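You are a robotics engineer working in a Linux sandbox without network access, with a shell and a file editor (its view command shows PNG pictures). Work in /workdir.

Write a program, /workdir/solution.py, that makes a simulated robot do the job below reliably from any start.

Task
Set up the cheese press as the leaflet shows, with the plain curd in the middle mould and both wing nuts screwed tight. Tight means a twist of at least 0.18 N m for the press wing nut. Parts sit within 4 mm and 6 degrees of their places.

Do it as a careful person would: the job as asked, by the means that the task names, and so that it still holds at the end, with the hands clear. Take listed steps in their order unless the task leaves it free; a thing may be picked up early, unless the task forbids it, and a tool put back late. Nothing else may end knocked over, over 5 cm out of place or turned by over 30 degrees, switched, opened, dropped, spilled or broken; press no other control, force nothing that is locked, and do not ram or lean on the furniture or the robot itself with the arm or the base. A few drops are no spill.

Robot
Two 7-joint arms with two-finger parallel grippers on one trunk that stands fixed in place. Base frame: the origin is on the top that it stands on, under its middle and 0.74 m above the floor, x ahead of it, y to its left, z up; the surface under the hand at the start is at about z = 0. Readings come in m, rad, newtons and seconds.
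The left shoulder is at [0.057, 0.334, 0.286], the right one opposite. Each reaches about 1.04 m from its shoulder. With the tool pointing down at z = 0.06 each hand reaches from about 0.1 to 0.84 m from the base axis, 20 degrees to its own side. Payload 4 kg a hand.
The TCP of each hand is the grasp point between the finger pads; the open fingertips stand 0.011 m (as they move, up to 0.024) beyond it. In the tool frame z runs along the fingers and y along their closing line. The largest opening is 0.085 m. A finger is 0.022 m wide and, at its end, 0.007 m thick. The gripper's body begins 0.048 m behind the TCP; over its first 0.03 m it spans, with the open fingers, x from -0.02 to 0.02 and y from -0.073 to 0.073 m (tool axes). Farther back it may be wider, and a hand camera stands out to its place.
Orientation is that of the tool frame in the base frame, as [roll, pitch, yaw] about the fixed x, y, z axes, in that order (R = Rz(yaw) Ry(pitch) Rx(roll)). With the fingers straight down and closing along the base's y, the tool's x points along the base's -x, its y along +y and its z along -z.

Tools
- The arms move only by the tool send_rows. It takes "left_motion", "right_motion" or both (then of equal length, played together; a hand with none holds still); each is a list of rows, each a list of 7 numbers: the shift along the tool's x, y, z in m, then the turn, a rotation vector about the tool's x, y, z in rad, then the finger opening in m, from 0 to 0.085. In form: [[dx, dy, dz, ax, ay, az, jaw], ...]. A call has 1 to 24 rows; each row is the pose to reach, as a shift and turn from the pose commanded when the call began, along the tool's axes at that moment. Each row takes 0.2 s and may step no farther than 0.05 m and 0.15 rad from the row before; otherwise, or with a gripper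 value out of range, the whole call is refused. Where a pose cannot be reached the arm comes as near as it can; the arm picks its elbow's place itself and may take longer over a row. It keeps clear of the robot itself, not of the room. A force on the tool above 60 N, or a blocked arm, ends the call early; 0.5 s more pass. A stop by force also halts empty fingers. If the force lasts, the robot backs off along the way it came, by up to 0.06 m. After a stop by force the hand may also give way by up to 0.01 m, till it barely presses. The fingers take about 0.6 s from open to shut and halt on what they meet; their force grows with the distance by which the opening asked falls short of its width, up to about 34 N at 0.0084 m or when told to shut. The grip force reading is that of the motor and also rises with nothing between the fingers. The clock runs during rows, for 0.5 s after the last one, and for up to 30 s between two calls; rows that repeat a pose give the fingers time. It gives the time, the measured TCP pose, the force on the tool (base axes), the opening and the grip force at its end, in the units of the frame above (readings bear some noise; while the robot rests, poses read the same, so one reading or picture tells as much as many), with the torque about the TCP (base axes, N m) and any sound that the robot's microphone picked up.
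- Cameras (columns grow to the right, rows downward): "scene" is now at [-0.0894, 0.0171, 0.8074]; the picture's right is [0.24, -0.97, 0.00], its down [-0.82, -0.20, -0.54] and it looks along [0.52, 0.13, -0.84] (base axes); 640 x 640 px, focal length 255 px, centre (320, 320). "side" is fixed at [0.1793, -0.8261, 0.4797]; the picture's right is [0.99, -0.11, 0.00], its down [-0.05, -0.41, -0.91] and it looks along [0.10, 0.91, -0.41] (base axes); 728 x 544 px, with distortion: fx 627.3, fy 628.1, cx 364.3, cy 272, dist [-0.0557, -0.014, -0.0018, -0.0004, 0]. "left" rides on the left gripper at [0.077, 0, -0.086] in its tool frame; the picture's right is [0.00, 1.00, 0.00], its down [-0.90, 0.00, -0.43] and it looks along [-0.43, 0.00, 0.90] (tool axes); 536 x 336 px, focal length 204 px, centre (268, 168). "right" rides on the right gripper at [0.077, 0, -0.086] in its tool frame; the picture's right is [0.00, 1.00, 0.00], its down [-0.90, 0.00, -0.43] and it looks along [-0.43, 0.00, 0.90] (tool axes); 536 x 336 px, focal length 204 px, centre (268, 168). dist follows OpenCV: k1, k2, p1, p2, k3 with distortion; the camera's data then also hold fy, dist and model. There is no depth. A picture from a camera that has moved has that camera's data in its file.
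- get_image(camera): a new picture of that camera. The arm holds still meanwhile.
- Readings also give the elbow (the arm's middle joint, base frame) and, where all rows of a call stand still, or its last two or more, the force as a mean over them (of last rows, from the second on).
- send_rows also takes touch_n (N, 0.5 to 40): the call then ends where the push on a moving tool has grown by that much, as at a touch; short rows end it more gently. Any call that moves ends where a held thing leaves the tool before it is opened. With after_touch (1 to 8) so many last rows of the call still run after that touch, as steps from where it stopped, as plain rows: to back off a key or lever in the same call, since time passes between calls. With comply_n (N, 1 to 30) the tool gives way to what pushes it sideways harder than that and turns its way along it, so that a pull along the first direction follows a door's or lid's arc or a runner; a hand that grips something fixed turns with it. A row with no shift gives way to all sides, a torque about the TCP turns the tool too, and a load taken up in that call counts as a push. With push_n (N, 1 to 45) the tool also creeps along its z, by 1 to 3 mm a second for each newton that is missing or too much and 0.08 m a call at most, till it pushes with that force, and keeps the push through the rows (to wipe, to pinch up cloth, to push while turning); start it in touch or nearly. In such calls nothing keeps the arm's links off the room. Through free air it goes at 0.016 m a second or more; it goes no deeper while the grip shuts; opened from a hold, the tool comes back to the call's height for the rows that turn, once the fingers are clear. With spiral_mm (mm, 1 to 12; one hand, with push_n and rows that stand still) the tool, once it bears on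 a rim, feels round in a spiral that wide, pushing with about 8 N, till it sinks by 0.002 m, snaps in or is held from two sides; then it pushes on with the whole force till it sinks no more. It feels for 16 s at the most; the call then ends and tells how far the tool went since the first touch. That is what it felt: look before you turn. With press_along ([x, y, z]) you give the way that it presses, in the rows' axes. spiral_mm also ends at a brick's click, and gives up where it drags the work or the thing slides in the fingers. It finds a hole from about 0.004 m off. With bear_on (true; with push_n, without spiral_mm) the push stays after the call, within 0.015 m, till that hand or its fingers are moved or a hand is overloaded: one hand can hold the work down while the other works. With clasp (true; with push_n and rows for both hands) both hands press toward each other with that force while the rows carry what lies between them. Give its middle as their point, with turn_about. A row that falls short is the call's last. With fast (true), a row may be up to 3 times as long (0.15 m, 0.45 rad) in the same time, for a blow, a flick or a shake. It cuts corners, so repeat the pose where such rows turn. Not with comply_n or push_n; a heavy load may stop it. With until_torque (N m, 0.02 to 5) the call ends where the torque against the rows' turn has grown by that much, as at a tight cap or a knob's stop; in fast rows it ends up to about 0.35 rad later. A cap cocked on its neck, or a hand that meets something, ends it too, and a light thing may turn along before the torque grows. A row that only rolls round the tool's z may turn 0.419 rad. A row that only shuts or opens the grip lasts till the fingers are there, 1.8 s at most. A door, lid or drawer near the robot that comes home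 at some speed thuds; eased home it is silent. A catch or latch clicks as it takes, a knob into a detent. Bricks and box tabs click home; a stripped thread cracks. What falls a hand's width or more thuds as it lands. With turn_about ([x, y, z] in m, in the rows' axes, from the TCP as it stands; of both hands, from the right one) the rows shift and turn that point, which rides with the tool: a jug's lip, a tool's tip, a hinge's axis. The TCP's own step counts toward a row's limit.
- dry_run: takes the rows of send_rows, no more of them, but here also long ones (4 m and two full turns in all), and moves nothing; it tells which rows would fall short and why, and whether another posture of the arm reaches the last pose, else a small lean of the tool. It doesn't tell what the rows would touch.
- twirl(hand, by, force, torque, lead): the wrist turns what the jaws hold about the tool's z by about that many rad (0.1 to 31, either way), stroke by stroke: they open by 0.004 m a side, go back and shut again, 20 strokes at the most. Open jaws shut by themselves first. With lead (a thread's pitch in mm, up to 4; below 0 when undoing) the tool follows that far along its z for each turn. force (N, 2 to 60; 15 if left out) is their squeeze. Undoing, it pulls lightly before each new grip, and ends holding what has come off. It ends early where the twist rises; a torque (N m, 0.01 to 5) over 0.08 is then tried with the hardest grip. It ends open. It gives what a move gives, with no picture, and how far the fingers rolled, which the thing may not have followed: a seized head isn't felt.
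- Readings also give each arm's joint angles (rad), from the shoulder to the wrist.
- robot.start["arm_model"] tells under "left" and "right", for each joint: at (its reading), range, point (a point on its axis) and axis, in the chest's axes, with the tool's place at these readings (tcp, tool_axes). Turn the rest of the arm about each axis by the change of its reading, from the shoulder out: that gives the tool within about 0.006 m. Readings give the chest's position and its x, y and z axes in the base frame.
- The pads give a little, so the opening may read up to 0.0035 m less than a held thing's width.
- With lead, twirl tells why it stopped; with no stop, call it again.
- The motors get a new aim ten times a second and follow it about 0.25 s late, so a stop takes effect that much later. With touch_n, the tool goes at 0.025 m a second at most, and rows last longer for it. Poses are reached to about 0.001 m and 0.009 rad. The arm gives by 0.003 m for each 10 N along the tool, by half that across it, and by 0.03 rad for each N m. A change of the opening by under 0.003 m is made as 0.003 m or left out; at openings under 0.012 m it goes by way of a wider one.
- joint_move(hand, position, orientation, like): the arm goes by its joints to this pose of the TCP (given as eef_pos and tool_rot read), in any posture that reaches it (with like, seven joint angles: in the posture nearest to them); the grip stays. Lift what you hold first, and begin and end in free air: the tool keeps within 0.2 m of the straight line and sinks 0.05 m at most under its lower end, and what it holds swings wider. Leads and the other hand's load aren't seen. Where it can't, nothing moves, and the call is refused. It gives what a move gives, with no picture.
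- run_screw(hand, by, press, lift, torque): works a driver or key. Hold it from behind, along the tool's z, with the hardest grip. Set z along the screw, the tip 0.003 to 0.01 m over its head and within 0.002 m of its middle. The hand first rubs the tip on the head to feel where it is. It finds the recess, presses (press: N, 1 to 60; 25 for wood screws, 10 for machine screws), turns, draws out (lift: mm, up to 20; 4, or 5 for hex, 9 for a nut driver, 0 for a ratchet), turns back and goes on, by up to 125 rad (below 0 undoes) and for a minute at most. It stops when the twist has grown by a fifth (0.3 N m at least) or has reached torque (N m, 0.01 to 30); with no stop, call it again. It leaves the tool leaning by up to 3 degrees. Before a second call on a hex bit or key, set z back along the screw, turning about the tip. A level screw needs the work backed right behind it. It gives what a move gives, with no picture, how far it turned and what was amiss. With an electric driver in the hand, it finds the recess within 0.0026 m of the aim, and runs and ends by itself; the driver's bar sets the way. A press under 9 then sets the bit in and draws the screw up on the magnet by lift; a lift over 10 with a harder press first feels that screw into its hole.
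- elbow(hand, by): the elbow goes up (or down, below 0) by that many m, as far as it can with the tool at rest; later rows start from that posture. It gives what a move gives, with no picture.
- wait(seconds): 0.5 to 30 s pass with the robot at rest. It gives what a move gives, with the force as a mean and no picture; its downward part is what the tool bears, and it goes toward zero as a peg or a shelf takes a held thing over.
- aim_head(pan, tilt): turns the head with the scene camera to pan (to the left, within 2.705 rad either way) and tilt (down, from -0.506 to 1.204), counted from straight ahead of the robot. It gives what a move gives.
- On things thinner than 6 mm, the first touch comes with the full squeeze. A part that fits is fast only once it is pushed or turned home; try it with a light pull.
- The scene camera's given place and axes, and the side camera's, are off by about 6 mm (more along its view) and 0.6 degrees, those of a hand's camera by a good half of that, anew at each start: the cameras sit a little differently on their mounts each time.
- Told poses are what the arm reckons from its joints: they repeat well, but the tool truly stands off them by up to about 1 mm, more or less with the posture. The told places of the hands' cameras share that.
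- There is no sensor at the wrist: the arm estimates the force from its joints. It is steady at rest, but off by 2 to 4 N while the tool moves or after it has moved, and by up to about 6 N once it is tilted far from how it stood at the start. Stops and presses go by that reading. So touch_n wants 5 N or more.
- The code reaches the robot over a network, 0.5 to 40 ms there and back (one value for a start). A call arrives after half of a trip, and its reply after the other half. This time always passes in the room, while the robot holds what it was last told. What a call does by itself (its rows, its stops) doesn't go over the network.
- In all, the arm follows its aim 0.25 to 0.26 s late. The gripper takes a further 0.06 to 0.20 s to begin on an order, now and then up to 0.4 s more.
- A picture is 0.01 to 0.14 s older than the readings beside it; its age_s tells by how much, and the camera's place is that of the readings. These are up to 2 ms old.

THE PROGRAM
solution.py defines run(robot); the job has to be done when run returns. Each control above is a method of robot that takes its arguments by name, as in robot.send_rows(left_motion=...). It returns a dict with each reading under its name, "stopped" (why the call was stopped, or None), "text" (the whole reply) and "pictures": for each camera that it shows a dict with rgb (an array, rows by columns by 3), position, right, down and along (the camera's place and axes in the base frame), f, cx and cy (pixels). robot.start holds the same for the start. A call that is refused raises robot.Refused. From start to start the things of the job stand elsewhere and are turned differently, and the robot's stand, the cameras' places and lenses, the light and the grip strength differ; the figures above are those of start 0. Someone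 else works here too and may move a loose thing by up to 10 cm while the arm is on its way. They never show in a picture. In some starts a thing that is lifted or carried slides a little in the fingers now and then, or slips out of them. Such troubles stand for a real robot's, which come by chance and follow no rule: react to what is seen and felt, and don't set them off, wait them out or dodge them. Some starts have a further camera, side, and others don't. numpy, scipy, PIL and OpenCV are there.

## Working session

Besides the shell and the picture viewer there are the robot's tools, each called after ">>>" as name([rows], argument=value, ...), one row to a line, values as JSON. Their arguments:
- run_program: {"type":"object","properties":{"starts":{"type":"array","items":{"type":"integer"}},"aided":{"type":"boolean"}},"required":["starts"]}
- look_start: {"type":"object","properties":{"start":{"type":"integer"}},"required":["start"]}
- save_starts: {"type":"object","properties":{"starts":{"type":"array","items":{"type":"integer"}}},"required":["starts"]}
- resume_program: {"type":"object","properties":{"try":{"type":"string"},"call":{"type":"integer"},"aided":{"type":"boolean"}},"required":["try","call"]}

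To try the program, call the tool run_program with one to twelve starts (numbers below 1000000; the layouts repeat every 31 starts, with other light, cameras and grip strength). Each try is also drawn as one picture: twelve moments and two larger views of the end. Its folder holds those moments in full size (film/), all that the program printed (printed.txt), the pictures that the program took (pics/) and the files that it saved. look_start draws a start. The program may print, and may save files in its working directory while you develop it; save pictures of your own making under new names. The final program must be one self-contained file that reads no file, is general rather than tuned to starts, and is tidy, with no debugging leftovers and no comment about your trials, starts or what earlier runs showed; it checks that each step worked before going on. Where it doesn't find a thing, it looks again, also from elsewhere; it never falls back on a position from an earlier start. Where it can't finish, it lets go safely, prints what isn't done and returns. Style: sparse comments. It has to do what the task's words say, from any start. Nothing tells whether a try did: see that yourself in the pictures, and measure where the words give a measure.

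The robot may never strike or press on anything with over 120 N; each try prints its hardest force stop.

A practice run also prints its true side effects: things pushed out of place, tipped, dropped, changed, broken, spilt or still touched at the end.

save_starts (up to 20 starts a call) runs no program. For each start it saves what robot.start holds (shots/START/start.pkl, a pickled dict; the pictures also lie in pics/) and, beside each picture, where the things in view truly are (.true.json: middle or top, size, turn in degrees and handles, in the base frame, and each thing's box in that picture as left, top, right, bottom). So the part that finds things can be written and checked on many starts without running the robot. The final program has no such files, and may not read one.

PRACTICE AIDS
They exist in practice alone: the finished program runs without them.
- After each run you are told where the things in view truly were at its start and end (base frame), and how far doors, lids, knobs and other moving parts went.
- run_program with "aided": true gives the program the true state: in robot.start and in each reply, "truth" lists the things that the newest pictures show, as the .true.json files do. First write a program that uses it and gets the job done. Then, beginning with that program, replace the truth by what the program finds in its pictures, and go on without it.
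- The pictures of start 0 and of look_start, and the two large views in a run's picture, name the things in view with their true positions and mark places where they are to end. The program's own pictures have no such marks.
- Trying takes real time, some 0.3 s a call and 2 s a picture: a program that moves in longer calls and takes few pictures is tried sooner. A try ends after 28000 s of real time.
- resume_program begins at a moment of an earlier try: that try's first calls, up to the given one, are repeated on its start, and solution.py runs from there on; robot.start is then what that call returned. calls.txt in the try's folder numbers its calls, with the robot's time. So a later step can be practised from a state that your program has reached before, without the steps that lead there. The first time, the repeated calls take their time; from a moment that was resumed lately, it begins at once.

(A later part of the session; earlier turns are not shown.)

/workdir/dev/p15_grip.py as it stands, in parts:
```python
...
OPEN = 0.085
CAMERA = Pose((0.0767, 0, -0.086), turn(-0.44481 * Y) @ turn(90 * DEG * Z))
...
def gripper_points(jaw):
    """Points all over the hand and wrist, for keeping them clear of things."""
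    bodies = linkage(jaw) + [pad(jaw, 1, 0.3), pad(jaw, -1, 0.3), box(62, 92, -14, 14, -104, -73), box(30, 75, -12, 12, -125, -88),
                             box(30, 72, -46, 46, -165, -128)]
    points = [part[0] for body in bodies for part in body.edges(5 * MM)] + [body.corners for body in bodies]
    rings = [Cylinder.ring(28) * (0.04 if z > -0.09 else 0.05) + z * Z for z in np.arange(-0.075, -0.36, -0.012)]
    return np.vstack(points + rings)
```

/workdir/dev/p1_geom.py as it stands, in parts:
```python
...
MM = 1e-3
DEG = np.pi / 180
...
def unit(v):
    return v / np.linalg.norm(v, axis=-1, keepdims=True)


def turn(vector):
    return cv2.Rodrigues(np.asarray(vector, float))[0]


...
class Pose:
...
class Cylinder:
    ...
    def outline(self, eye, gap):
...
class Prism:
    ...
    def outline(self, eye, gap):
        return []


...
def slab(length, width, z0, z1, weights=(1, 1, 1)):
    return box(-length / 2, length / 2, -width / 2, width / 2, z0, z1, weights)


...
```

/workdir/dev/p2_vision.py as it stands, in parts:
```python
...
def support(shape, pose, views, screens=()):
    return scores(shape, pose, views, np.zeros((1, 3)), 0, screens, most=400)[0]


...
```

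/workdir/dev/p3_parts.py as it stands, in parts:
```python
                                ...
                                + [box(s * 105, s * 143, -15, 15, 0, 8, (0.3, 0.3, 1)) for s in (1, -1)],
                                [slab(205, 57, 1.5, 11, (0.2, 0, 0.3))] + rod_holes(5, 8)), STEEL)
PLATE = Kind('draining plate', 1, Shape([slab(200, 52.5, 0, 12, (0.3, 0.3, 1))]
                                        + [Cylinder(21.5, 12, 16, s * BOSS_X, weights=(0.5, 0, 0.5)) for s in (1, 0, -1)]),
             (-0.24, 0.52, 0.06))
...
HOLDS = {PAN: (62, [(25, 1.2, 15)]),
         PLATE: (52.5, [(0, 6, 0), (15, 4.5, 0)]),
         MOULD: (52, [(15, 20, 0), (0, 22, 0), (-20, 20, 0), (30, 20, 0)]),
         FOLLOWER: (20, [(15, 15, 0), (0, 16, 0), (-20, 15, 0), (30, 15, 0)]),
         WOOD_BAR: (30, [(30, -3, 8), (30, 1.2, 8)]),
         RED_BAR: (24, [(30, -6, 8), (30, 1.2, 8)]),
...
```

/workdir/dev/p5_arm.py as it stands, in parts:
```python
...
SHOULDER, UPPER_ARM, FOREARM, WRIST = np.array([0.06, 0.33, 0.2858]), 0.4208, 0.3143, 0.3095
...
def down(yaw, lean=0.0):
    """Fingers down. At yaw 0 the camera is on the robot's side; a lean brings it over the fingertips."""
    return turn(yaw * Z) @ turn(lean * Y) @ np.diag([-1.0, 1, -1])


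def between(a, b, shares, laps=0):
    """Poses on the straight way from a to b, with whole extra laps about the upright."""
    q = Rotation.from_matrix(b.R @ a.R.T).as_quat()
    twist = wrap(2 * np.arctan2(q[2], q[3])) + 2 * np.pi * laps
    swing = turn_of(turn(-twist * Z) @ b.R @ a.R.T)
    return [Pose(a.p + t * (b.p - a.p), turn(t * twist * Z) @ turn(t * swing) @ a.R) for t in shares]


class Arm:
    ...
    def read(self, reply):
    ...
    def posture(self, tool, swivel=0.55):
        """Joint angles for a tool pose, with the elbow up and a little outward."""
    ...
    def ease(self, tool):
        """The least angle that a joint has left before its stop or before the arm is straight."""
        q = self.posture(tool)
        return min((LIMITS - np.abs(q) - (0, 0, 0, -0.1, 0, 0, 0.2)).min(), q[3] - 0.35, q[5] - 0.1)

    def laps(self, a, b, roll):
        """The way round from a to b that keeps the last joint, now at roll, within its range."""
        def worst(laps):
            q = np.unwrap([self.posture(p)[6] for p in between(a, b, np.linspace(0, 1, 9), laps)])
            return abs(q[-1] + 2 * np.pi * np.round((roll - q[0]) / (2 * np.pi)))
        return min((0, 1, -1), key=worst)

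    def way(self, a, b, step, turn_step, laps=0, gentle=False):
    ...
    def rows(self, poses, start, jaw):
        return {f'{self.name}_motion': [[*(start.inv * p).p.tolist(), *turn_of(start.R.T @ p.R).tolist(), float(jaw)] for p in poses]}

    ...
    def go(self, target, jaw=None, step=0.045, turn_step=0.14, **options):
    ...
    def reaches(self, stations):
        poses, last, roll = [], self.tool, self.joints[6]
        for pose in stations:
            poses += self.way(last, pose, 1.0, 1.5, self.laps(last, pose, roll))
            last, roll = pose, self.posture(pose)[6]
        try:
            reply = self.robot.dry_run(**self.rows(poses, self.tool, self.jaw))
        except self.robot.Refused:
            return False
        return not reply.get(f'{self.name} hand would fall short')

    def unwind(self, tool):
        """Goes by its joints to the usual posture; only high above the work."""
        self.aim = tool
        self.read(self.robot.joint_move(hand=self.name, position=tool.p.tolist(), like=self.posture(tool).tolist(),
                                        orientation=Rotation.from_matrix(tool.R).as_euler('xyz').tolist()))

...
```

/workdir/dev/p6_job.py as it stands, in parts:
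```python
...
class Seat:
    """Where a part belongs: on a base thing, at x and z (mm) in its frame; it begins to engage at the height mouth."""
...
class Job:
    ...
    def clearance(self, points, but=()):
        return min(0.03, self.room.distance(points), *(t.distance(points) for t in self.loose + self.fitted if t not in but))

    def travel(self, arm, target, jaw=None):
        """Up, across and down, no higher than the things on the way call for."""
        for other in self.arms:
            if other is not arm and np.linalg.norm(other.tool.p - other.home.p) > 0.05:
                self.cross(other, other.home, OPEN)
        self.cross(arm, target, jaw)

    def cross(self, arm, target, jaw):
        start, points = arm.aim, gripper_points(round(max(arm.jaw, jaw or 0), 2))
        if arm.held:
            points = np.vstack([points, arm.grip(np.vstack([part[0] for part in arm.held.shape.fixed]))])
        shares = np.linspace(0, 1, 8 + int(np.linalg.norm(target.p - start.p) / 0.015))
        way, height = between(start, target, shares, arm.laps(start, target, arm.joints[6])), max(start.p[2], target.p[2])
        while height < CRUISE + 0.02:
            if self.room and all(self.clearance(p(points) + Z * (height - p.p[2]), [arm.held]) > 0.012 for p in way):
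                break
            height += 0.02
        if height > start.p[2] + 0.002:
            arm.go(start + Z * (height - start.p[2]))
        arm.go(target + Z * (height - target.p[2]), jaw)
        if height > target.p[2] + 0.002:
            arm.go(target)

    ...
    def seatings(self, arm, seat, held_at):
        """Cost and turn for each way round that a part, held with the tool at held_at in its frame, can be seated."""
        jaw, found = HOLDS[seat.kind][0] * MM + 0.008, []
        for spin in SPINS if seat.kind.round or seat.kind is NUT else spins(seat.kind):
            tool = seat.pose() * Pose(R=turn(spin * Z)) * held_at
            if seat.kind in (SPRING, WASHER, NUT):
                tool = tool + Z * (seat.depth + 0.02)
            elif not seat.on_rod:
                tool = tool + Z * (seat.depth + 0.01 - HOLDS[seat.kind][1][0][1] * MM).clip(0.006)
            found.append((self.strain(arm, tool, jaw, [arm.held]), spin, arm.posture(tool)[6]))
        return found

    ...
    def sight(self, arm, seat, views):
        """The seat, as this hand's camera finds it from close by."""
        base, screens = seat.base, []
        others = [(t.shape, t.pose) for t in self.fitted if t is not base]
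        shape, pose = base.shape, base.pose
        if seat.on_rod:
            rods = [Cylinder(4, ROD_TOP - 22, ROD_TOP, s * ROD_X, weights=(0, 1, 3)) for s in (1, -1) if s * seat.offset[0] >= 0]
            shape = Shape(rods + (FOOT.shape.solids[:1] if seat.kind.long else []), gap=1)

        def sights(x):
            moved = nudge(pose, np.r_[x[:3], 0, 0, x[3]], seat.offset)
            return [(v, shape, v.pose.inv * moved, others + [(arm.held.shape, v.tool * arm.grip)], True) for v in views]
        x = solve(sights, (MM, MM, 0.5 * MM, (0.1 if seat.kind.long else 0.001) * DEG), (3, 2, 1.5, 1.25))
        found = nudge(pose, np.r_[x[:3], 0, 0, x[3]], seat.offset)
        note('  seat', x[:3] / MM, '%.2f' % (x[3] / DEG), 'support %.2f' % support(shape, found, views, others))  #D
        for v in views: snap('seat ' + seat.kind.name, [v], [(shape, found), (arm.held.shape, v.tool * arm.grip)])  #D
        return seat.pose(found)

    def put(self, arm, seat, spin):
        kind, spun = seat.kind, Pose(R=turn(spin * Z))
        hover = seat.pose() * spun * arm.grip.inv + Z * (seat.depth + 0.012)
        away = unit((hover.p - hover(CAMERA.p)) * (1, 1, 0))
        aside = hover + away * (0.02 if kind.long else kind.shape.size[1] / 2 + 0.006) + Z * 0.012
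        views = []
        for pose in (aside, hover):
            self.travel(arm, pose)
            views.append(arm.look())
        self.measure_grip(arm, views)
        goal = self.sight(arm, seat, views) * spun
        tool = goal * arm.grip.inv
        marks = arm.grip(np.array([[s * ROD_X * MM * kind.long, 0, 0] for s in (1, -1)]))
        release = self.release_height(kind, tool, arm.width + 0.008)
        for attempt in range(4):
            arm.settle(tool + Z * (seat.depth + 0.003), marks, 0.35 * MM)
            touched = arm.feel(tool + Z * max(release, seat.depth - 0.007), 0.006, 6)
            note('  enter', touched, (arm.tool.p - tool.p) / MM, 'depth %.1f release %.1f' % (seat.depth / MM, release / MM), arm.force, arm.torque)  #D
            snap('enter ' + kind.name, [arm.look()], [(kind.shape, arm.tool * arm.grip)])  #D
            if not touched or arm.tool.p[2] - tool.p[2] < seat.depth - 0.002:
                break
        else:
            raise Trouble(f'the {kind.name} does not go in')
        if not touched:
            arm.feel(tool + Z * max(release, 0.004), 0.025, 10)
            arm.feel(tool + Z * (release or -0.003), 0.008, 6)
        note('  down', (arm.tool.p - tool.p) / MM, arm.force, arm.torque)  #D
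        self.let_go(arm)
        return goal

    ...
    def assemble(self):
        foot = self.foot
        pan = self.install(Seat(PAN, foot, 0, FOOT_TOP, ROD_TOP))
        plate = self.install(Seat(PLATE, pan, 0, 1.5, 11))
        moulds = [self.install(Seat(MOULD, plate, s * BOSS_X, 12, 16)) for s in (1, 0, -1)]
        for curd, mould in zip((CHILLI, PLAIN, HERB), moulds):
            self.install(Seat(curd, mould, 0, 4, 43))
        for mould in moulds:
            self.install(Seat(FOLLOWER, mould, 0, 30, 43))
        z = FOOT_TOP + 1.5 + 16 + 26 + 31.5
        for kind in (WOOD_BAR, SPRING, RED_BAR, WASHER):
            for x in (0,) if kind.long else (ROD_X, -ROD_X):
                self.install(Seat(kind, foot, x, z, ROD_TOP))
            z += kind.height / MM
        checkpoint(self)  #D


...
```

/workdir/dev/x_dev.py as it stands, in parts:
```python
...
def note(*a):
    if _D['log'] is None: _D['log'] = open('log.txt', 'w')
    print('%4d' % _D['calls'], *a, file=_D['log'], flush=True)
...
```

View /workdir/pics/a.png

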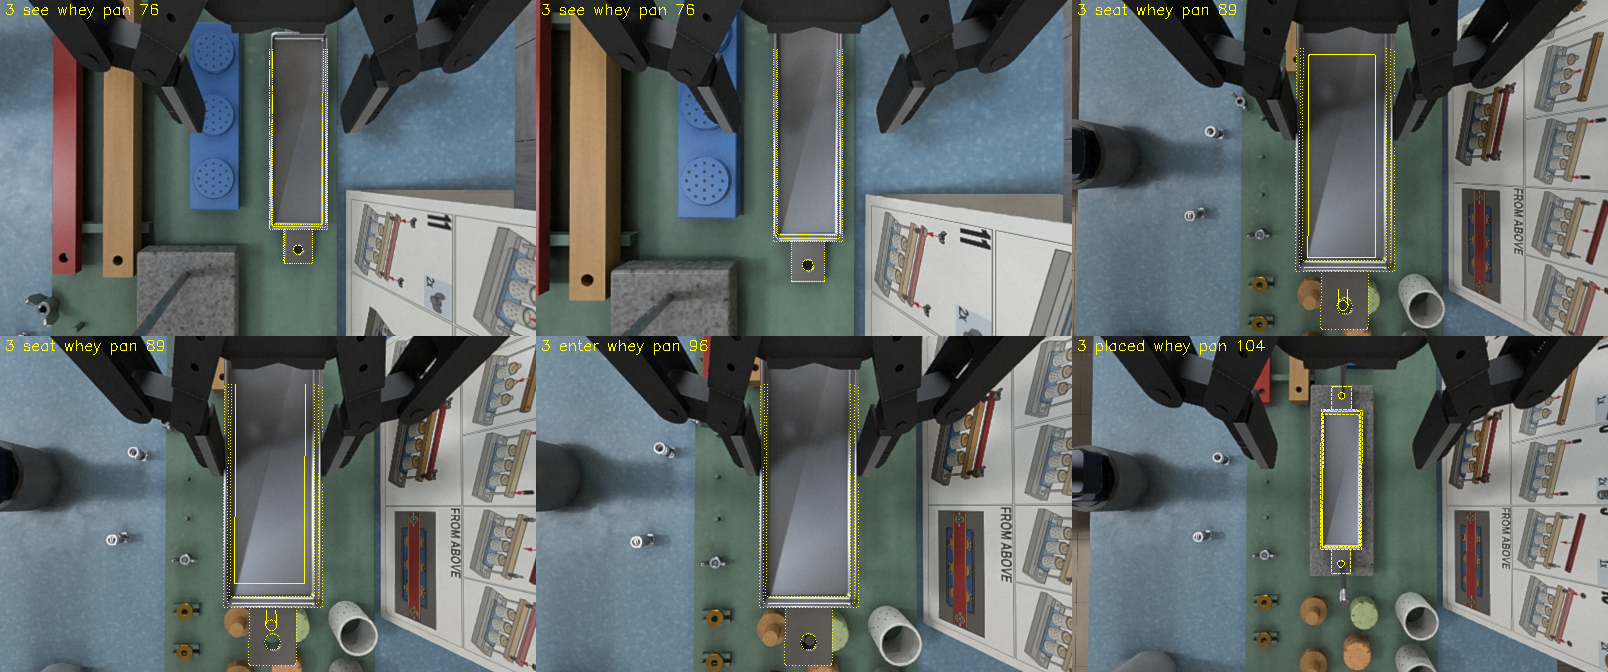

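```bash
cd /workdir; python - <<'EOF'
s=open('dev/p6_job.py').read()
s=s.replace("tool = tool + Z * (seat.depth + 0.01 - HOLDS[seat.kind][1][0][1] * MM).clip(0.006)","tool = tool + Z * max(0.006, seat.depth + 0.01 - HOLDS[seat.kind][1][0][1] * MM)")
s=s.replace("""        away = unit((hover.p - hover(CAMERA.p)) * (1, 1, 0))
        aside = hover + away * (0.02 if kind.long else kind.shape.size[1] / 2 + 0.006) + Z * 0.012
        views = []
        for pose in (aside, hover):
""","""        away = unit(-hover.R[:, 0] * (1, 1, 0)) * (0.055 if kind.long else min(0.045, kind.shape.size[1] + 0.004))
        asides = [hover + turn(a * DEG * Z) @ away + Z * 0.01 for a in ((80, -80) if kind.long else (30, -30, 70, -70, 100, -100))]
        asides = [p for p in asides if arm.ease(p) > 0 and self.clearance(self.outline(arm, p), [arm.held]) > 0.006]
        views = []
        for pose in asides[:2] + [hover]:
""")
s=s.replace("""        start, points = arm.aim, gripper_points(round(max(arm.jaw, jaw or 0), 2))
        if arm.held:
            points = np.vstack([points, arm.grip(np.vstack([part[0] for part in arm.held.shape.fixed]))])
""","""        start, points = arm.aim, self.outline(arm, Pose(), jaw)
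""")
s=s.replace("""    def travel(self, arm, target, jaw=None):""","""    def outline(self, arm, tool, jaw=None):
        points = gripper_points(round(max(arm.width, jaw or 0), 2))
        if arm.held:
            points = np.vstack([points] + [arm.grip(part[0]) for part in arm.held.shape.fixed])
        return tool(points)

    def travel(self, arm, target, jaw=None):""")
s=s.replace("""            if self.room and all(self.clearance(p(points) + Z * (height - p.p[2]), [arm.held]) > 0.012 for p in way):
                break
""","""            gaps = [self.clearance(p(points) + Z * (height - p.p[2]), [arm.held]) for p in way] if self.room else [0]
            if min(gaps) > max(0.005, min(0.012, gaps[0] - 0.002, gaps[-1] - 0.002)):
                break
""")
s=s.replace("""        note('  seat', x[:3] / MM, '%.2f' % (x[3] / DEG), 'support %.2f' % support(shape, found, views, others))  #D""","""        note('  seat', x[:3] / MM, '%.2f' % (x[3] / DEG), 'support', np.array([support(shape, found, [v], others + [(arm.held.shape, v.tool * arm.grip)]) for v in views]))  #D""")
s=s.replace("base, screens = seat.base, []","base = seat.base")
open('dev/p6_job.py','w').write(s)
EOF
./mk dev/x_dev.py
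```

```text
1224 solution.py
```

>>> run_program(starts=[3,2])

```text
start 3: the program ran to its end; ended at 275 s after 301 calls; force stops 0; side effects: none; picture: runs/012_start3/film.png
truly, at the start (base frame, m): cheese press foot middle [0.38, 0.0, 0.088], turned -90.0 degrees; whey pan middle [0.495, 0.275, 0.014], turned -90.0 degrees; draining plate middle [0.405, 0.29, 0.016], turned -90.0 degrees; cheese mould middle [0.495, -0.21, 0.03], turned -90.0 degrees; chilli curd middle [0.404, -0.272, 0.021], turned 119.0 degrees; cheese follower middle [0.335, -0.21, 0.024], turned -90.0 degrees; cheese mould middle [0.495, -0.295, 0.03], turned -90.0 degrees; plain curd middle [0.423, -0.367, 0.021], turned -36.0 degrees; cheese follower middle [0.335, -0.295, 0.024], turned -90.0 degrees; cheese mould middle [0.495, -0.38, 0.03], turned -90.0 degrees; herb curd middle [0.415, -0.21, 0.021], turned -90.0 degrees; cheese follower middle [0.345, -0.375, 0.024], turned 175.0 degrees; wooden press bar middle [0.312, 0.27, 0.025], turned -90.0 degrees; red press bar middle [0.252, 0.27, 0.022], turned -90.0 degrees; press spring middle [0.151, -0.09, 0.012], turned -65.0 degrees; brass press washer middle [0.255, -0.196, 0.017], turned -90.0 degrees
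truly, at the end (base frame, m): cheese press foot middle [0.38, 0.0, 0.088], turned -90.0 degrees; whey pan middle [0.381, 0.0, 0.038], turned -90.0 degrees; draining plate middle [0.38, -0.001, 0.044], turned -90.0 degrees; cheese mould middle [0.495, -0.21, 0.03], turned -90.0 degrees; chilli curd middle [0.404, -0.272, 0.021], turned 119.0 degrees; cheese follower middle [0.335, -0.21, 0.024], turned -90.0 degrees; cheese mould middle [0.495, -0.295, 0.03], turned -90.0 degrees; plain curd middle [0.423, -0.367, 0.021], turned -36.0 degrees; cheese follower middle [0.335, -0.295, 0.024], turned -90.0 degrees; cheese mould middle [0.495, -0.38, 0.03], turned -90.0 degrees; herb curd middle [0.415, -0.21, 0.021], turned -90.0 degrees; cheese follower middle [0.345, -0.375, 0.024], turned 175.0 degrees; wooden press bar middle [0.312, 0.27, 0.025], turned -90.0 degrees; red press bar middle [0.252, 0.27, 0.022], turned -90.0 degrees; press spring middle [0.151, -0.09, 0.012], turned -65.0 degrees; brass press washer middle [0.255, -0.196, 0.017], turned -90.0 degrees
Not finished: the mould is not in place

start 2: the program ran to its end; ended at 286 s after 302 calls; force stops 0; side effects: none; picture: runs/012_start2/film.png
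truly, at the start (base frame, m): cheese press foot middle [0.38, 0.0, 0.088], turned -90.0 degrees; whey pan middle [0.495, 0.275, 0.014], turned -90.0 degrees; draining plate middle [0.405, 0.29, 0.016], turned -90.0 degrees; cheese mould middle [0.495, -0.21, 0.03], turned -90.0 degrees; chilli curd middle [0.415, -0.295, 0.021], turned -90.0 degrees; cheese follower middle [0.484, -0.009, 0.024], turned -43.0 degrees; cheese mould middle [0.495, -0.295, 0.03], turned -90.0 degrees; plain curd middle [0.415, -0.38, 0.021], turned -90.0 degrees; cheese follower middle [0.335, -0.295, 0.024], turned -90.0 degrees; cheese mould middle [0.487, -0.427, 0.03], turned 77.0 degrees; herb curd middle [0.352, -0.221, 0.021], turned 88.0 degrees; cheese follower middle [0.322, -0.418, 0.024], turned 52.0 degrees; wooden press bar middle [0.312, 0.27, 0.025], turned -90.0 degrees; red press bar middle [0.252, 0.27, 0.022], turned -90.0 degrees; press spring middle [0.123, 0.028, 0.012], turned -29.0 degrees; brass press washer middle [0.255, -0.196, 0.017], turned -90.0 degrees
truly, at the end (base frame, m): cheese press foot middle [0.38, 0.0, 0.088], turned -90.0 degrees; whey pan middle [0.381, 0.0, 0.038], turned -90.0 degrees; draining plate middle [0.382, 0.001, 0.044], turned -90.0 degrees; cheese mould middle [0.495, -0.21, 0.03], turned -90.0 degrees; chilli curd middle [0.415, -0.295, 0.021], turned -90.0 degrees; cheese follower middle [0.484, -0.009, 0.024], turned -43.0 degrees; cheese mould middle [0.495, -0.295, 0.03], turned -90.0 degrees; plain curd middle [0.415, -0.38, 0.021], turned -90.0 degrees; cheese follower middle [0.335, -0.295, 0.024], turned -90.0 degrees; cheese mould middle [0.487, -0.427, 0.03], turned 77.0 degrees; herb curd middle [0.352,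 -0.221, 0.021], turned 88.0 degrees; cheese follower middle [0.322, -0.418, 0.024], turned 52.0 degrees; wooden press bar middle [0.312, 0.27, 0.025], turned -90.0 degrees; red press bar middle [0.252, 0.27, 0.022], turned -90.0 degrees; press spring middle [0.123, 0.028, 0.012], turned -29.0 degrees; brass press washer middle [0.255, -0.196, 0.017], turned -90.0 degrees
Not finished: the mould is not in place
```

```bash
cd /workdir; cut -c1-170 $(ls -d runs/*_start3 | tail -1)/log.txt | sed -n '4,200p'
```

```text
  64 == whey pan [ 0.  0. 24.]
  68   plan left cost 7.2 lean 25 [-0.63  0.9  -0.73  1.88  0.21  0.56  1.5 ] [-0.17  0.56 -1.08  1.94  0.31  0.61  0.59]
  76   seen whey pan 0.86 moved [-0.04 -0.39 -1.99] z 6.5 tilt 0.3
  80   grip 62.0 [ 0.05  0.32 -0.17] left_finger_force: 27.5
  92   in hand 0.80 0.79 [-0.78  0.04  0.8  -0.02  0.46 -0.05] [-3.39  0.05  4.79 -0.05  3.01  0.03] w 62.0
  92   seat [ 0.37  0.17 -1.17] -0.00 support [0.73 0.7  0.  ]
  95    settle 2 [ 0.02  0.13 -0.29  0.21  0.13 -0.38]
  96   enter False [  0.17   0.12 128.56] depth 136.5 release 0.0 [-0.9  0.9 -2.7] [-0.37 -0.05  0.14]
 101    stop left stopped in row 5 (left hand): the force on the tool changed by as much as was asked; the commanded pose now lies on the row's line, as far along as th [
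 101   down [ 0.27 -0.48 -0.94] [-2.1  0.3 -1. ] [-0.27 -0.31  0.18]
 106   placed [ 0.26 -0.01  0.35] yaw 0.05 support 0.78
 106 == draining plate [0.  0.  1.5]
 108   no reach left cost 1.1 [-0.48  0.76 -0.85  2.18  0.99  0.65  0.49]
 110   plan left cost 2.4 lean 15 [-0.71  0.78 -0.83  2.18  0.65  0.47  1.03] [ 0.09  0.76 -0.84  1.99  0.74  0.52  0.21]
 118   seen draining plate 0.79 moved [ 0.28  0.46 -1.18] z 6.7 tilt 0.2
 122   grip 52.8 [-0.11  0.05  0.75] left_finger_force: 29.4
 135   in hand 0.77 0.77 [-0.13  0.11 -0.36  0.1   0.35 -0.06] [-0.15  0.11 -0.37  0.09  0.37 -0.06] w 52.8
 135   seat [-0.41 -0.81 -0.35] 0.06 support [0.8  0.87 0.74]
 139    settle 3 [ 0.2  -0.28  0.56 -0.26 -0.28 -0.15]
 140   enter False [ 0.13 -0.16  5.62] depth 9.5 release 5.0 [-0.6  1.   2.5] [-0.12 -0.03  0.07]
 144   down [ 0.13 -0.26  5.62] [-0.6  1.   2.6] [-0.12 -0.01  0.1 ]
 149   placed [-0.03 -0.38  1.73] yaw -0.06 support 0.78
 149 == mould [66.  0. 12.]
 153   no reach right cost 1.1 [-0.41  0.77 -0.84  2.08  1.05  0.46 -0.36]
 155   no reach right cost 1.3 [-0.08  0.8  -0.8   1.95  1.15  0.9  -2.22]
 157   no reach right cost 1.3 [-0.37  0.76 -0.84  2.11  1.23  0.5  -0.84]
 159   no reach right cost 1.3 [-0.13  0.78 -0.82  2.02  1.23  0.82 -2.03]
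 161   no reach right cost 1.5 [-0.25  0.76 -0.84  2.11  1.34  0.65 -1.55]
 163   no reach left cost 1.8 [ 0.85  1.22 -0.59  0.73  0.83  1.37 -1.82]
 165   no reach left cost 1.9 [ 0.66  1.06 -0.64  1.16  0.85  0.93 -0.92]
 167   no reach left cost 1.9 [ 0.62  1.05 -0.64  1.19  0.79  0.87 -0.6 ]
 169   no reach left cost 2.1 [ 0.75  1.11 -0.62  1.01  0.88  1.13 -1.43]
 171   no reach right cost 2.1 [-0.31  0.76 -0.85  2.12  1.32  0.57 -1.23]
 173   no reach right cost 2.2 [-0.23  0.82 -0.78  1.83  0.77  0.83  1.67]
 175   no reach right cost 2.2 [-0.18  0.77 -0.83  2.07  1.3   0.74 -1.81]
 177   no reach right cost 2.4 [-0.23  0.82 -0.78  1.83  0.77  0.83  2.19]
 179   no reach right cost 2.4 [-0.23  0.82 -0.78  1.83  0.77  0.83  1.93]
 181   no reach right cost 2.5 [-0.23  0.82 -0.78  1.83  0.77  0.83  2.45]
 183   no reach left cost 2.7 [ 0.8   1.16 -0.6   0.88  0.86  1.24 -1.64]
 185   no reach left cost 2.8 [ 0.71  1.08 -0.63  1.1   0.88  1.02 -1.19]
 187   no reach right cost 3.2 [-0.23  0.76 -0.85  2.19  1.58  0.66  1.33]
 189   no reach right cost 3.5 [-0.02  0.81 -0.8   1.99  1.25  0.95  0.78]
 191   no reach left cost 3.6 [ 0.74  1.23 -0.58  0.65  0.56  1.36  1.53]
 193   no reach left cost 3.7 [ 0.77  1.1  -0.62  1.09  1.    1.09  1.58]
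 195   no reach right cost 3.7 [-0.41  0.76 -0.85  2.2   1.54  0.43  2.02]
 197   no reach left cost 3.8 [ 0.74  1.23 -0.58  0.65  0.56  1.36  2.05]
 199   no reach left cost 3.8 [ 0.74  1.23 -0.58  0.65  0.56  1.36  1.79]
 201   no reach left cost 3.9 [ 0.74  1.23 -0.58  0.65  0.56  1.36  2.58]
 201   TROUBLE the mould is out of reach
 203   no reach right cost 1.1 [-0.41  0.77 -0.84  2.08  1.05  0.46 -0.36]
 205   no reach right cost 1.3 [-0.08  0.8  -0.8   1.95  1.15  0.9  -2.22]
 207   no reach right cost 1.3 [-0.37  0.76 -0.84  2.11  1.23  0.5  -0.84]
 209   no reach right cost 1.3 [-0.13  0.78 -0.82  2.02  1.23  0.82 -2.03]
 211   no reach right cost 1.5 [-0.25  0.76 -0.84  2.11  1.34  0.65 -1.55]
 213   no reach left cost 1.8 [ 0.85  1.22 -0.59  0.73  0.83  1.37 -1.82]
 215   no reach left cost 1.9 [ 0.66  1.06 -0.64  1.16  0.85  0.93 -0.92]
 217   no reach left cost 1.9 [ 0.62  1.05 -0.64  1.19  0.79  0.87 -0.6 ]
 219   no reach left cost 2.1 [ 0.75  1.11 -0.62  1.01  0.88  1.13 -1.43]
 221   no reach right cost 2.1 [-0.31  0.76 -0.85  2.12  1.32  0.57 -1.23]
 223   no reach right cost 2.2 [-0.23  0.82 -0.78  1.83  0.77  0.83  1.67]
 225   no reach right cost 2.2 [-0.18  0.77 -0.83  2.07  1.3   0.74 -1.81]
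 227   no reach right cost 2.4 [-0.23  0.82 -0.78  1.83  0.77  0.83  2.19]
 229   no reach right cost 2.4 [-0.23  0.82 -0.78  1.83  0.77  0.83  1.93]
 231   no reach right cost 2.5 [-0.23  0.82 -0.78  1.83  0.77  0.83  2.45]
 233   no reach left cost 2.7 [ 0.8   1.16 -0.6   0.88  0.86  1.24 -1.64]
 235   no reach left cost 2.8 [ 0.71  1.08 -0.63  1.1   0.88  1.02 -1.19]
 237   no reach right cost 3.2 [-0.23  0.76 -0.85  2.19  1.58  0.66  1.33]
 239   no reach right cost 3.5 [-0.02  0.81 -0.8   1.99  1.25  0.95  0.78]
 241   no reach left cost 3.6 [ 0.74  1.23 -0.58  0.65  0.56  1.36  1.53]
 243   no reach left cost 3.7 [ 0.77  1.1  -0.62  1.09  1.    1.09  1.58]
 245   no reach right cost 3.7 [-0.41  0.76 -0.85  2.2   1.54  0.43  2.02]
 247   no reach left cost 3.8 [ 0.74  1.23 -0.58  0.65  0.56  1.36  2.05]
 249   no reach left cost 3.8 [ 0.74  1.23 -0.58  0.65  0.56  1.36  1.79]
 251   no reach left cost 3.9 [ 0.74  1.23 -0.58  0.65  0.56  1.36  2.58]
 251   TROUBLE the mould is out of reach
 253   no reach right cost 1.1 [-0.41  0.77 -0.84  2.08  1.05  0.46 -0.36]
 255   no reach right cost 1.3 [-0.08  0.8  -0.8   1.95  1.15  0.9  -2.22]
 257   no reach right cost 1.3 [-0.37  0.76 -0.84  2.11  1.23  0.5  -0.84]
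 259   no reach right cost 1.3 [-0.13  0.78 -0.82  2.02  1.23  0.82 -2.03]
 261   no reach right cost 1.5 [-0.25  0.76 -0.84  2.11  1.34  0.65 -1.55]
 263   no reach left cost 1.8 [ 0.85  1.22 -0.59  0.73  0.83  1.37 -1.82]
 265   no reach left cost 1.9 [ 0.66  1.06 -0.64  1.16  0.85  0.93 -0.92]
 267   no reach left cost 1.9 [ 0.62  1.05 -0.64  1.19  0.79  0.87 -0.6 ]
 269   no reach left cost 2.1 [ 0.75  1.11 -0.62  1.01  0.88  1.13 -1.43]
 271   no reach right cost 2.1 [-0.31  0.76 -0.85  2.12  1.32  0.57 -1.23]
 273   no reach right cost 2.2 [-0.23  0.82 -0.78  1.83  0.77  0.83  1.67]
 275   no reach right cost 2.2 [-0.18  0.77 -0.83  2.07  1.3   0.74 -1.81]
 277   no reach right cost 2.4 [-0.23  0.82 -0.78  1.83  0.77  0.83  2.19]
 279   no reach right cost 2.4 [-0.23  0.82 -0.78  1.83  0.77  0.83  1.93]
 281   no reach right cost 2.5 [-0.23  0.82 -0.78  1.83  0.77  0.83  2.45]
 283   no reach left cost 2.7 [ 0.8   1.16 -0.6   0.88  0.86  1.24 -1.64]
 285   no reach left cost 2.8 [ 0.71  1.08 -0.63  1.1   0.88  1.02 -1.19]
 287   no reach right cost 3.2 [-0.23  0.76 -0.85  2.19  1.58  0.66  1.33]
 289   no reach right cost 3.5 [-0.02  0.81 -0.8   1.99  1.25  0.95  0.78]
 291   no reach left cost 3.6 [ 0.74  1.23 -0.58  0.65  0.56  1.36  1.53]
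 293   no reach left cost 3.7 [ 0.77  1.1  -0.62  1.09  1.    1.09  1.58]
 295   no reach right cost 3.7 [-0.41  0.76 -0.85  2.2   1.54  0.43  2.02]
 297   no reach left cost 3.8 [ 0.74  1.23 -0.58  0.65  0.56  1.36  2.05]
 299   no reach left cost 3.8 [ 0.74  1.23 -0.58  0.65  0.56  1.36  1.79]
 301   no reach left cost 3.9 [ 0.74  1.23 -0.58  0.65  0.56  1.36  2.58]
 301   TROUBLE the mould is out of reach
 301 end t 274.9
```

```bash
cd /workdir; python - <<'EOF'
s=open('dev/p5_arm.py').read()
s=s.replace("""        except self.robot.Refused:
            return False
""","""        except self.robot.Refused as refusal:
            note('  refused', len(poses), str(refusal)[:200])  #D
            return False
        if reply.get(f'{self.name} hand would fall short'): note('  dry', len(poses), reply['text'][:400].replace('\\n', ' '))  #D
""")
open('dev/p5_arm.py','w').write(s)
s=open('dev/p6_job.py').read()
s=s.replace("Seat(PLATE, pan, 0, 1.5, 11)","Seat(PLATE, pan, 0, 4, 11)").replace("FOOT_TOP + 1.5 + 16","FOOT_TOP + 4 + 16").replace("[:25]","[:8]")
open('dev/p6_job.py','w').write(s)
s=open('dev/p3_parts.py').read()
s=s.replace("slab(205, 57, 1.5, 11","slab(205, 57, 4, 11")
open('dev/p3_parts.py','w').write(s)
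EOF
./mk dev/x_dev.py
```

```text
1226 solution.py
```

>>> run_program(starts=[3])

```text
start 3: the program ran to its end; ended at 229 s after 195 calls; force stops 0; side effects: none; picture: runs/013_start3/film.png
truly, at the start (base frame, m): cheese press foot middle [0.38, 0.0, 0.088], turned -90.0 degrees; whey pan middle [0.495, 0.275, 0.014], turned -90.0 degrees; draining plate middle [0.405, 0.29, 0.016], turned -90.0 degrees; cheese mould middle [0.495, -0.21, 0.03], turned -90.0 degrees; chilli curd middle [0.404, -0.272, 0.021], turned 119.0 degrees; cheese follower middle [0.335, -0.21, 0.024], turned -90.0 degrees; cheese mould middle [0.495, -0.295, 0.03], turned -90.0 degrees; plain curd middle [0.423, -0.367, 0.021], turned -36.0 degrees; cheese follower middle [0.335, -0.295, 0.024], turned -90.0 degrees; cheese mould middle [0.495, -0.38, 0.03], turned -90.0 degrees; herb curd middle [0.415, -0.21, 0.021], turned -90.0 degrees; cheese follower middle [0.345, -0.375, 0.024], turned 175.0 degrees; wooden press bar middle [0.312, 0.27, 0.025], turned -90.0 degrees; red press bar middle [0.252, 0.27, 0.022], turned -90.0 degrees; press spring middle [0.151, -0.09, 0.012], turned -65.0 degrees; brass press washer middle [0.255, -0.196, 0.017], turned -90.0 degrees
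truly, at the end (base frame, m): cheese press foot middle [0.38, 0.0, 0.088], turned -90.0 degrees; whey pan middle [0.38, 0.001, 0.038], turned -90.0 degrees; draining plate middle [0.382, 0.0, 0.044], turned -90.0 degrees; cheese mould middle [0.495, -0.21, 0.03], turned -90.0 degrees; chilli curd middle [0.404, -0.272, 0.021], turned 119.0 degrees; cheese follower middle [0.335, -0.21, 0.024], turned -90.0 degrees; cheese mould middle [0.495, -0.295, 0.03], turned -90.0 degrees; plain curd middle [0.423, -0.367, 0.021], turned -36.0 degrees; cheese follower middle [0.335, -0.295, 0.024], turned -90.0 degrees; cheese mould middle [0.495, -0.38, 0.03], turned -90.0 degrees; herb curd middle [0.415, -0.21, 0.021], turned -90.0 degrees; cheese follower middle [0.345, -0.375, 0.024], turned 175.0 degrees; wooden press bar middle [0.312, 0.27, 0.025], turned -90.0 degrees; red press bar middle [0.252, 0.27, 0.022], turned -90.0 degrees; press spring middle [0.151, -0.09, 0.012], turned -65.0 degrees; brass press washer middle [0.255, -0.196, 0.017], turned -90.0 degrees
Not finished: the mould is not in place
```

```bash
cd /workdir; grep -E "dry|refused" $(ls -d runs/*_start3 | tail -1)/log.txt | cut -c1-420 | head -5
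```

```text
 106   dry 6 left hand would fall short: row 5, 6 (row 5: joint 1 at its end (1 is at the shoulder); short by 0.029 m and 0.0 rad; another posture of the arm reaches the last pose)
 149   dry 6 right hand would fall short: row 5, 6 (row 5: joint 1 at its end (1 is at the shoulder); short by 0.017 m and 0.035 rad; another posture of the arm reaches the last pose)
 151   dry 6 right hand would fall short: row 5, 6 (row 5: joint 1 at its end (1 is at the shoulder); short by 0.044 m and 0.035 rad; another posture of the arm reaches the last pose)
 153   dry 7 right hand would fall short: row 6, 7 (row 6: joint 1 at its end (1 is at the shoulder); short by 0.098 m and 0.454 rad; another posture of the arm reaches the last pose)
 155   dry 7 right hand would fall short: row 6, 7 (row 6: joint 1 at its end (1 is at the shoulder); short by 0.087 m and 0.314 rad; another posture of the arm reaches the last pose)
```

```bash
cd /workdir; python -c "
import pickle;d=pickle.load(open('shots/3/start.pkl','rb'));m=d['arm_model']['right']
print(type(m)); 
import json;print(json.dumps(m,default=str)[:1200])"; grep -E "dry|refused" $(ls -d runs/*_start3 | tail -1)/log.txt | cut -c1-160 | sed -n 6,10p
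```

```text
<class 'dict'>
{"at": [-0.77877, 0.59481, -1.47288, 1.52263, 0.5894, 1.55352, 2.45393], "range": [[-3.05433, 3.05433], [-2.19911, 2.19911], [-3.05433, 3.05433], [0.03491, 2.53073], [-3.05433, 3.05433], [-2.04204, 2.04204], [-3.05433, 3.05433]], "point": [[0.06, -0.33, -0.1283], [0.0562, -0.3338, 0.0], [0.1357, -0.4212, 0.1743], [0.2163, -0.4998, 0.3521], [0.3745, -0.364, 0.3525], [0.4565, -0.2969, 0.351], [0.4564, -0.2962, 0.1835]], "axis": [[0.0, 0.0, 1.0], [0.7023, 0.7118, 0.0], [-0.3989, 0.3936, -0.8283], [-0.5181, 0.6486, 0.5577], [-0.7749, -0.6319, 0.0149], [-0.6319, 0.7751, 0.0023], [-0.0004, -0.0033, 1.0]], "slides": [false, false, false, false, false, false, false], "tcp": [0.4565, -0.2958, 0.0415], "tool_axes": [[-1.0, 0.0037, -0.0004], [0.0037, 1.0, 0.0033], [0.0004, 0.0033, -1.0]]}
 157   dry 7 right hand would fall short: row 6, 7 (row 6: joint 1 at its end (1 is at the shoulder); short by 0.071 m and 0.122 rad; another posture of the arm
 159   dry 7 left hand would fall short: row 3, 4, 5, 6, 7 (row 3: joint 1 at its end (1 is at the shoulder); short by 0.244 m and 0.698 rad; another posture of
 161   dry 6 left hand would fall short: row 2, 3, 4, 5, 6 (row 2: joint 1 at its end (1 is at the shoulder); short by 0.203 m and 0.332 rad; another posture of
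 163   dry 6 left hand would fall short: row 2, 3, 4, 5, 6 (row 2: joint 1 at its end (1 is at the shoulder); short by 0.193 m and 0.244 rad; another posture of
 165   dry 6 right hand would fall short: row 5, 6 (row 5: joint 1 at its end (1 is at the shoulder); short by 0.017 m and 0.035 rad; another posture of the arm
```

```bash
cd /workdir; cat > dev/x_elbow.py <<'EOF'

def swivel(a):
    v=a.tool(-WRIST*Z)-a.shoulder; u=unit(v); up=unit(Z-u[2]*u); e=a.elbow-a.shoulder; e=unit(e-(e@u)*u)
    return -a.side*np.arctan2(np.cross(up,e)@u,up@e)
def _run(robot):
    arms=[Arm(robot,n) for n in ('left','right')]
    for a in arms: a.unwind(a.home)
    rng=np.random.default_rng(int(abs(robot.start['left_eef_pos'][0])*1e4))
    a=arms[1]
    for i in range(30):
        while True:
            t=Pose((rng.uniform(0.12,0.5),rng.uniform(-0.45,0.25),rng.choice([0.235,0.26])),down(rng.uniform(-np.pi,np.pi),rng.choice([0,15,30,-20])*DEG))
            if a.ease(t)>0.1 and t(-WRIST*Z)[0]<0.55 and t.p[0]+0.07<0.56: break
        L=a.laps(a.tool,t,a.joints[6]); res=[]
        for st,ts in ((1,1.5),(0.06,0.3)):
            r=robot.dry_run(**a.rows(a.way(a.tool,t,st,ts,L)[:24],a.tool,OPEN)); res.append(r['text'][r['text'].find('('):][:32] if r.get('right hand would fall short') else 'ok')
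        worst=min(a.ease(p) for p in between(a.tool,t,np.linspace(0,1,12),L))
        try: a.go(t); ok='ok'
        except Trouble as e: ok=str(e)[:60]
        note(t.p,'worst %.2f'%worst,res,ok,'sw %.2f'%swivel(a),a.joints,'%.2f'%a.posture(t)[6])
        if ok!='ok': a.unwind(a.home)
EOF
./mk dev/x_dev.py dev/x_elbow.py
```

```text
1247 solution.py
```

>>> run_program(starts=[3])

```text
start 3: the program ran to its end; ended at 134 s after 98 calls; force stops 0; side effects: none; picture: runs/014_start3/film.png
truly, at the start (base frame, m): cheese press foot middle [0.38, 0.0, 0.088], turned -90.0 degrees; whey pan middle [0.495, 0.275, 0.014], turned -90.0 degrees; draining plate middle [0.405, 0.29, 0.016], turned -90.0 degrees; cheese mould middle [0.495, -0.21, 0.03], turned -90.0 degrees; chilli curd middle [0.404, -0.272, 0.021], turned 119.0 degrees; cheese follower middle [0.335, -0.21, 0.024], turned -90.0 degrees; cheese mould middle [0.495, -0.295, 0.03], turned -90.0 degrees; plain curd middle [0.423, -0.367, 0.021], turned -36.0 degrees; cheese follower middle [0.335, -0.295, 0.024], turned -90.0 degrees; cheese mould middle [0.495, -0.38, 0.03], turned -90.0 degrees; herb curd middle [0.415, -0.21, 0.021], turned -90.0 degrees; cheese follower middle [0.345, -0.375, 0.024], turned 175.0 degrees; wooden press bar middle [0.312, 0.27, 0.025], turned -90.0 degrees; red press bar middle [0.252, 0.27, 0.022], turned -90.0 degrees; press spring middle [0.151, -0.09, 0.012], turned -65.0 degrees; brass press washer middle [0.255, -0.196, 0.017], turned -90.0 degrees
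truly, at the end (base frame, m): cheese press foot middle [0.38, 0.0, 0.088], turned -90.0 degrees; whey pan middle [0.495, 0.275, 0.014], turned -90.0 degrees; draining plate middle [0.405, 0.29, 0.016], turned -90.0 degrees; cheese mould middle [0.495, -0.21, 0.03], turned -90.0 degrees; chilli curd middle [0.404, -0.272, 0.021], turned 119.0 degrees; cheese follower middle [0.335, -0.21, 0.024], turned -90.0 degrees; cheese mould middle [0.495, -0.295, 0.03], turned -90.0 degrees; plain curd middle [0.423, -0.367, 0.021], turned -36.0 degrees; cheese follower middle [0.335, -0.295, 0.024], turned -90.0 degrees; cheese mould middle [0.495, -0.38, 0.03], turned -90.0 degrees; herb curd middle [0.415, -0.21, 0.021], turned -90.0 degrees; cheese follower middle [0.345, -0.375, 0.024], turned 175.0 degrees; wooden press bar middle [0.312, 0.27, 0.025], turned -90.0 degrees; red press bar middle [0.252, 0.27, 0.022], turned -90.0 degrees; press spring middle [0.151, -0.09, 0.012], turned -65.0 degrees; brass press washer middle [0.255, -0.196, 0.017], turned -90.0 degrees
```

```bash
cd /workdir; grep -v stop $(ls -d runs/*_start3 | tail -1)/log.txt | cut -c6-220
```

```text
[ 0.38 -0.4   0.23] worst 0.53 ['ok', 'ok'] ok sw 0.25 [-1.55  0.2  -1.23  2.07 -0.05  0.87  1.1 ] 0.70
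[0.18 0.19 0.23] worst 0.46 ['ok', 'ok'] ok sw 0.83 [ 0.84  0.83 -1.09  1.25  0.72  1.46  1.17] 1.30
[ 0.12 -0.03  0.23] worst 0.23 ['ok', '(row 11: joint 6, 7 at its end ('] ok sw 0.07 [ 0.98  0.1  -0.41  2.01  0.05  1.04 -2.12] -2.63
[ 0.35 -0.36  0.23] worst 0.17 ['ok', 'ok'] ok sw 0.01 [ 0.47  0.11  0.04  2.16  0.58  1.08 -2.11] -2.54
[ 0.34 -0.01  0.23] worst 0.28 ['(row 3: joint 6, 7 at its end (1', '(row 12: joint 6, 7 at its end ('] ok sw -0.08 [ 1.05  0.35  0.27  1.68 -0.1   1.13  2.68] 2.10
[0.26 0.01 0.26] worst 0.75 ['ok', 'ok'] ok sw -0.05 [ 1.23  0.25  0.24  1.73 -0.07  1.17  2.48] 1.92
[ 0.24 -0.44  0.26] worst 0.41 ['ok', 'ok'] ok sw 0.54 [ 0.46 -0.41  1.02  2.2   0.09  1.14  1.45] 1.41
[0.41 0.11 0.26] worst 0.35 ['ok', 'ok'] ok sw 0.08 [ 0.87  0.64 -0.07  1.11  0.04  1.4  -1.81] -2.10
[0.18 0.18 0.26] worst 0.56 ['(row 3: the arm would meet the r', '(row 11: joint 6, 7 at its end ('] ok sw 0.80 [ 0.82  0.78 -1.1   1.25  0.68  1.5   1.67] 1.79
[0.43 0.07 0.26] worst 0.60 ['ok', 'ok'] ok sw 0.80 [ 0.03  0.84 -1.07  1.28  0.21  1.23  1.28] 1.44
[0.26 0.12 0.23] worst 0.26 ['ok', 'ok'] ok sw 0.42 [ 0.93  0.82 -0.5   1.    0.28  1.74 -0.21] -0.31
[0.39 0.08 0.23] worst 0.26 ['ok', 'ok'] ok sw 0.29 [ 0.27  0.38 -0.7   1.89  0.28  0.45  0.02] -0.42
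[ 0.47 -0.29  0.23] worst 0.30 ['ok', 'ok'] ok sw -0.10 [ 0.48  0.38  0.28  1.67  0.15  1.21 -2.02] -2.56
[ 0.41 -0.12  0.26] worst 0.30 ['ok', 'ok'] ok sw 0.08 [ 0.3   0.46 -0.12  1.48 -0.19  1.46 -0.73] -1.11
[ 0.41 -0.    0.26] worst 0.53 ['ok', 'ok'] ok sw -0.12 [ 1.08  0.49  0.26  1.41  0.14  1.31 -1.8 ] -2.27
[ 0.32 -0.04  0.26] worst 0.47 ['ok', 'ok'] ok sw 0.08 [ 0.68  0.47 -0.1   1.47 -0.08  1.53 -0.36] -0.74
[ 0.21 -0.33  0.23] worst 0.19 ['ok', 'ok'] ok sw 0.66 [ 0.45 -0.57  0.48  2.46  0.09  1.    0.7 ] 0.78
[0.47 0.03 0.23] worst 0.19 ['ok', 'ok'] ok sw -0.04 [0.99 0.53 0.12 1.45 0.3  1.07 1.77] 1.36
[ 0.38 -0.27  0.26] worst 0.55 ['ok', 'ok'] ok sw -0.10 [0.87 0.2  0.48 1.88 0.25 1.22 1.11] 0.56
[ 0.23 -0.13  0.26] worst 0.49 ['ok', 'ok'] ok sw -0.06 [1.21 0.21 0.31 1.86 0.03 1.43 0.26] -0.31
[ 0.45 -0.05  0.26] worst 0.10 ['ok', 'ok'] ok sw -0.59 [ 1.22  0.68  0.94  1.29 -0.3   1.52 -1.99] -2.75
[ 0.39 -0.3   0.23] worst 0.10 ['ok', '(row 11: joint 6, 7 at its end ('] ok sw -0.21 [ 0.2   0.48  0.47  1.66 -0.37  1.57  2.92] 2.28
[0.45 0.22 0.23] worst 0.56 ['ok', 'ok'] ok sw -0.31 [ 1.09  0.67  0.52  1.33 -0.83  0.94  1.14] 0.34
[ 0.2  -0.17  0.26] worst 0.32 ['ok', 'ok'] ok sw 0.11 [ 1.63 -0.29  0.18  2.31  0.45  1.11  1.48] 1.06
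[ 0.31 -0.13  0.26] worst 0.32 ['ok', 'ok'] ok sw -0.24 [ 1.11  0.37  0.62  1.68 -0.14  1.5   0.24] -0.43
[ 0.16 -0.45  0.23] worst 0.40 ['ok', 'ok'] ok sw 0.45 [ 0.41 -0.34  1.29  2.24  0.08  1.25 -0.83] -0.96
[ 0.47 -0.21  0.23] worst 0.41 ['ok', 'ok'] ok sw -0.19 [ 0.69  0.27  0.68  1.89 -0.47  0.93  1.17] 0.29
[ 0.17 -0.41  0.26] worst 0.38 ['ok', 'ok'] ok sw 0.60 [ 0.48 -0.45  0.92  2.24  0.14  1.35  2.15] 2.18
[ 0.23 -0.37  0.26] worst 0.18 ['ok', 'ok'] ok sw 0.44 [ 1.32 -0.33  1.24  2.13  0.24  1.39  2.79] 2.67
[ 0.18 -0.03  0.26] worst 0.19 ['ok', 'ok'] ok sw 0.05 [ 0.96  0.1  -0.24  1.92  0.03  1.13 -0.72] -1.23
end t 133.6
```

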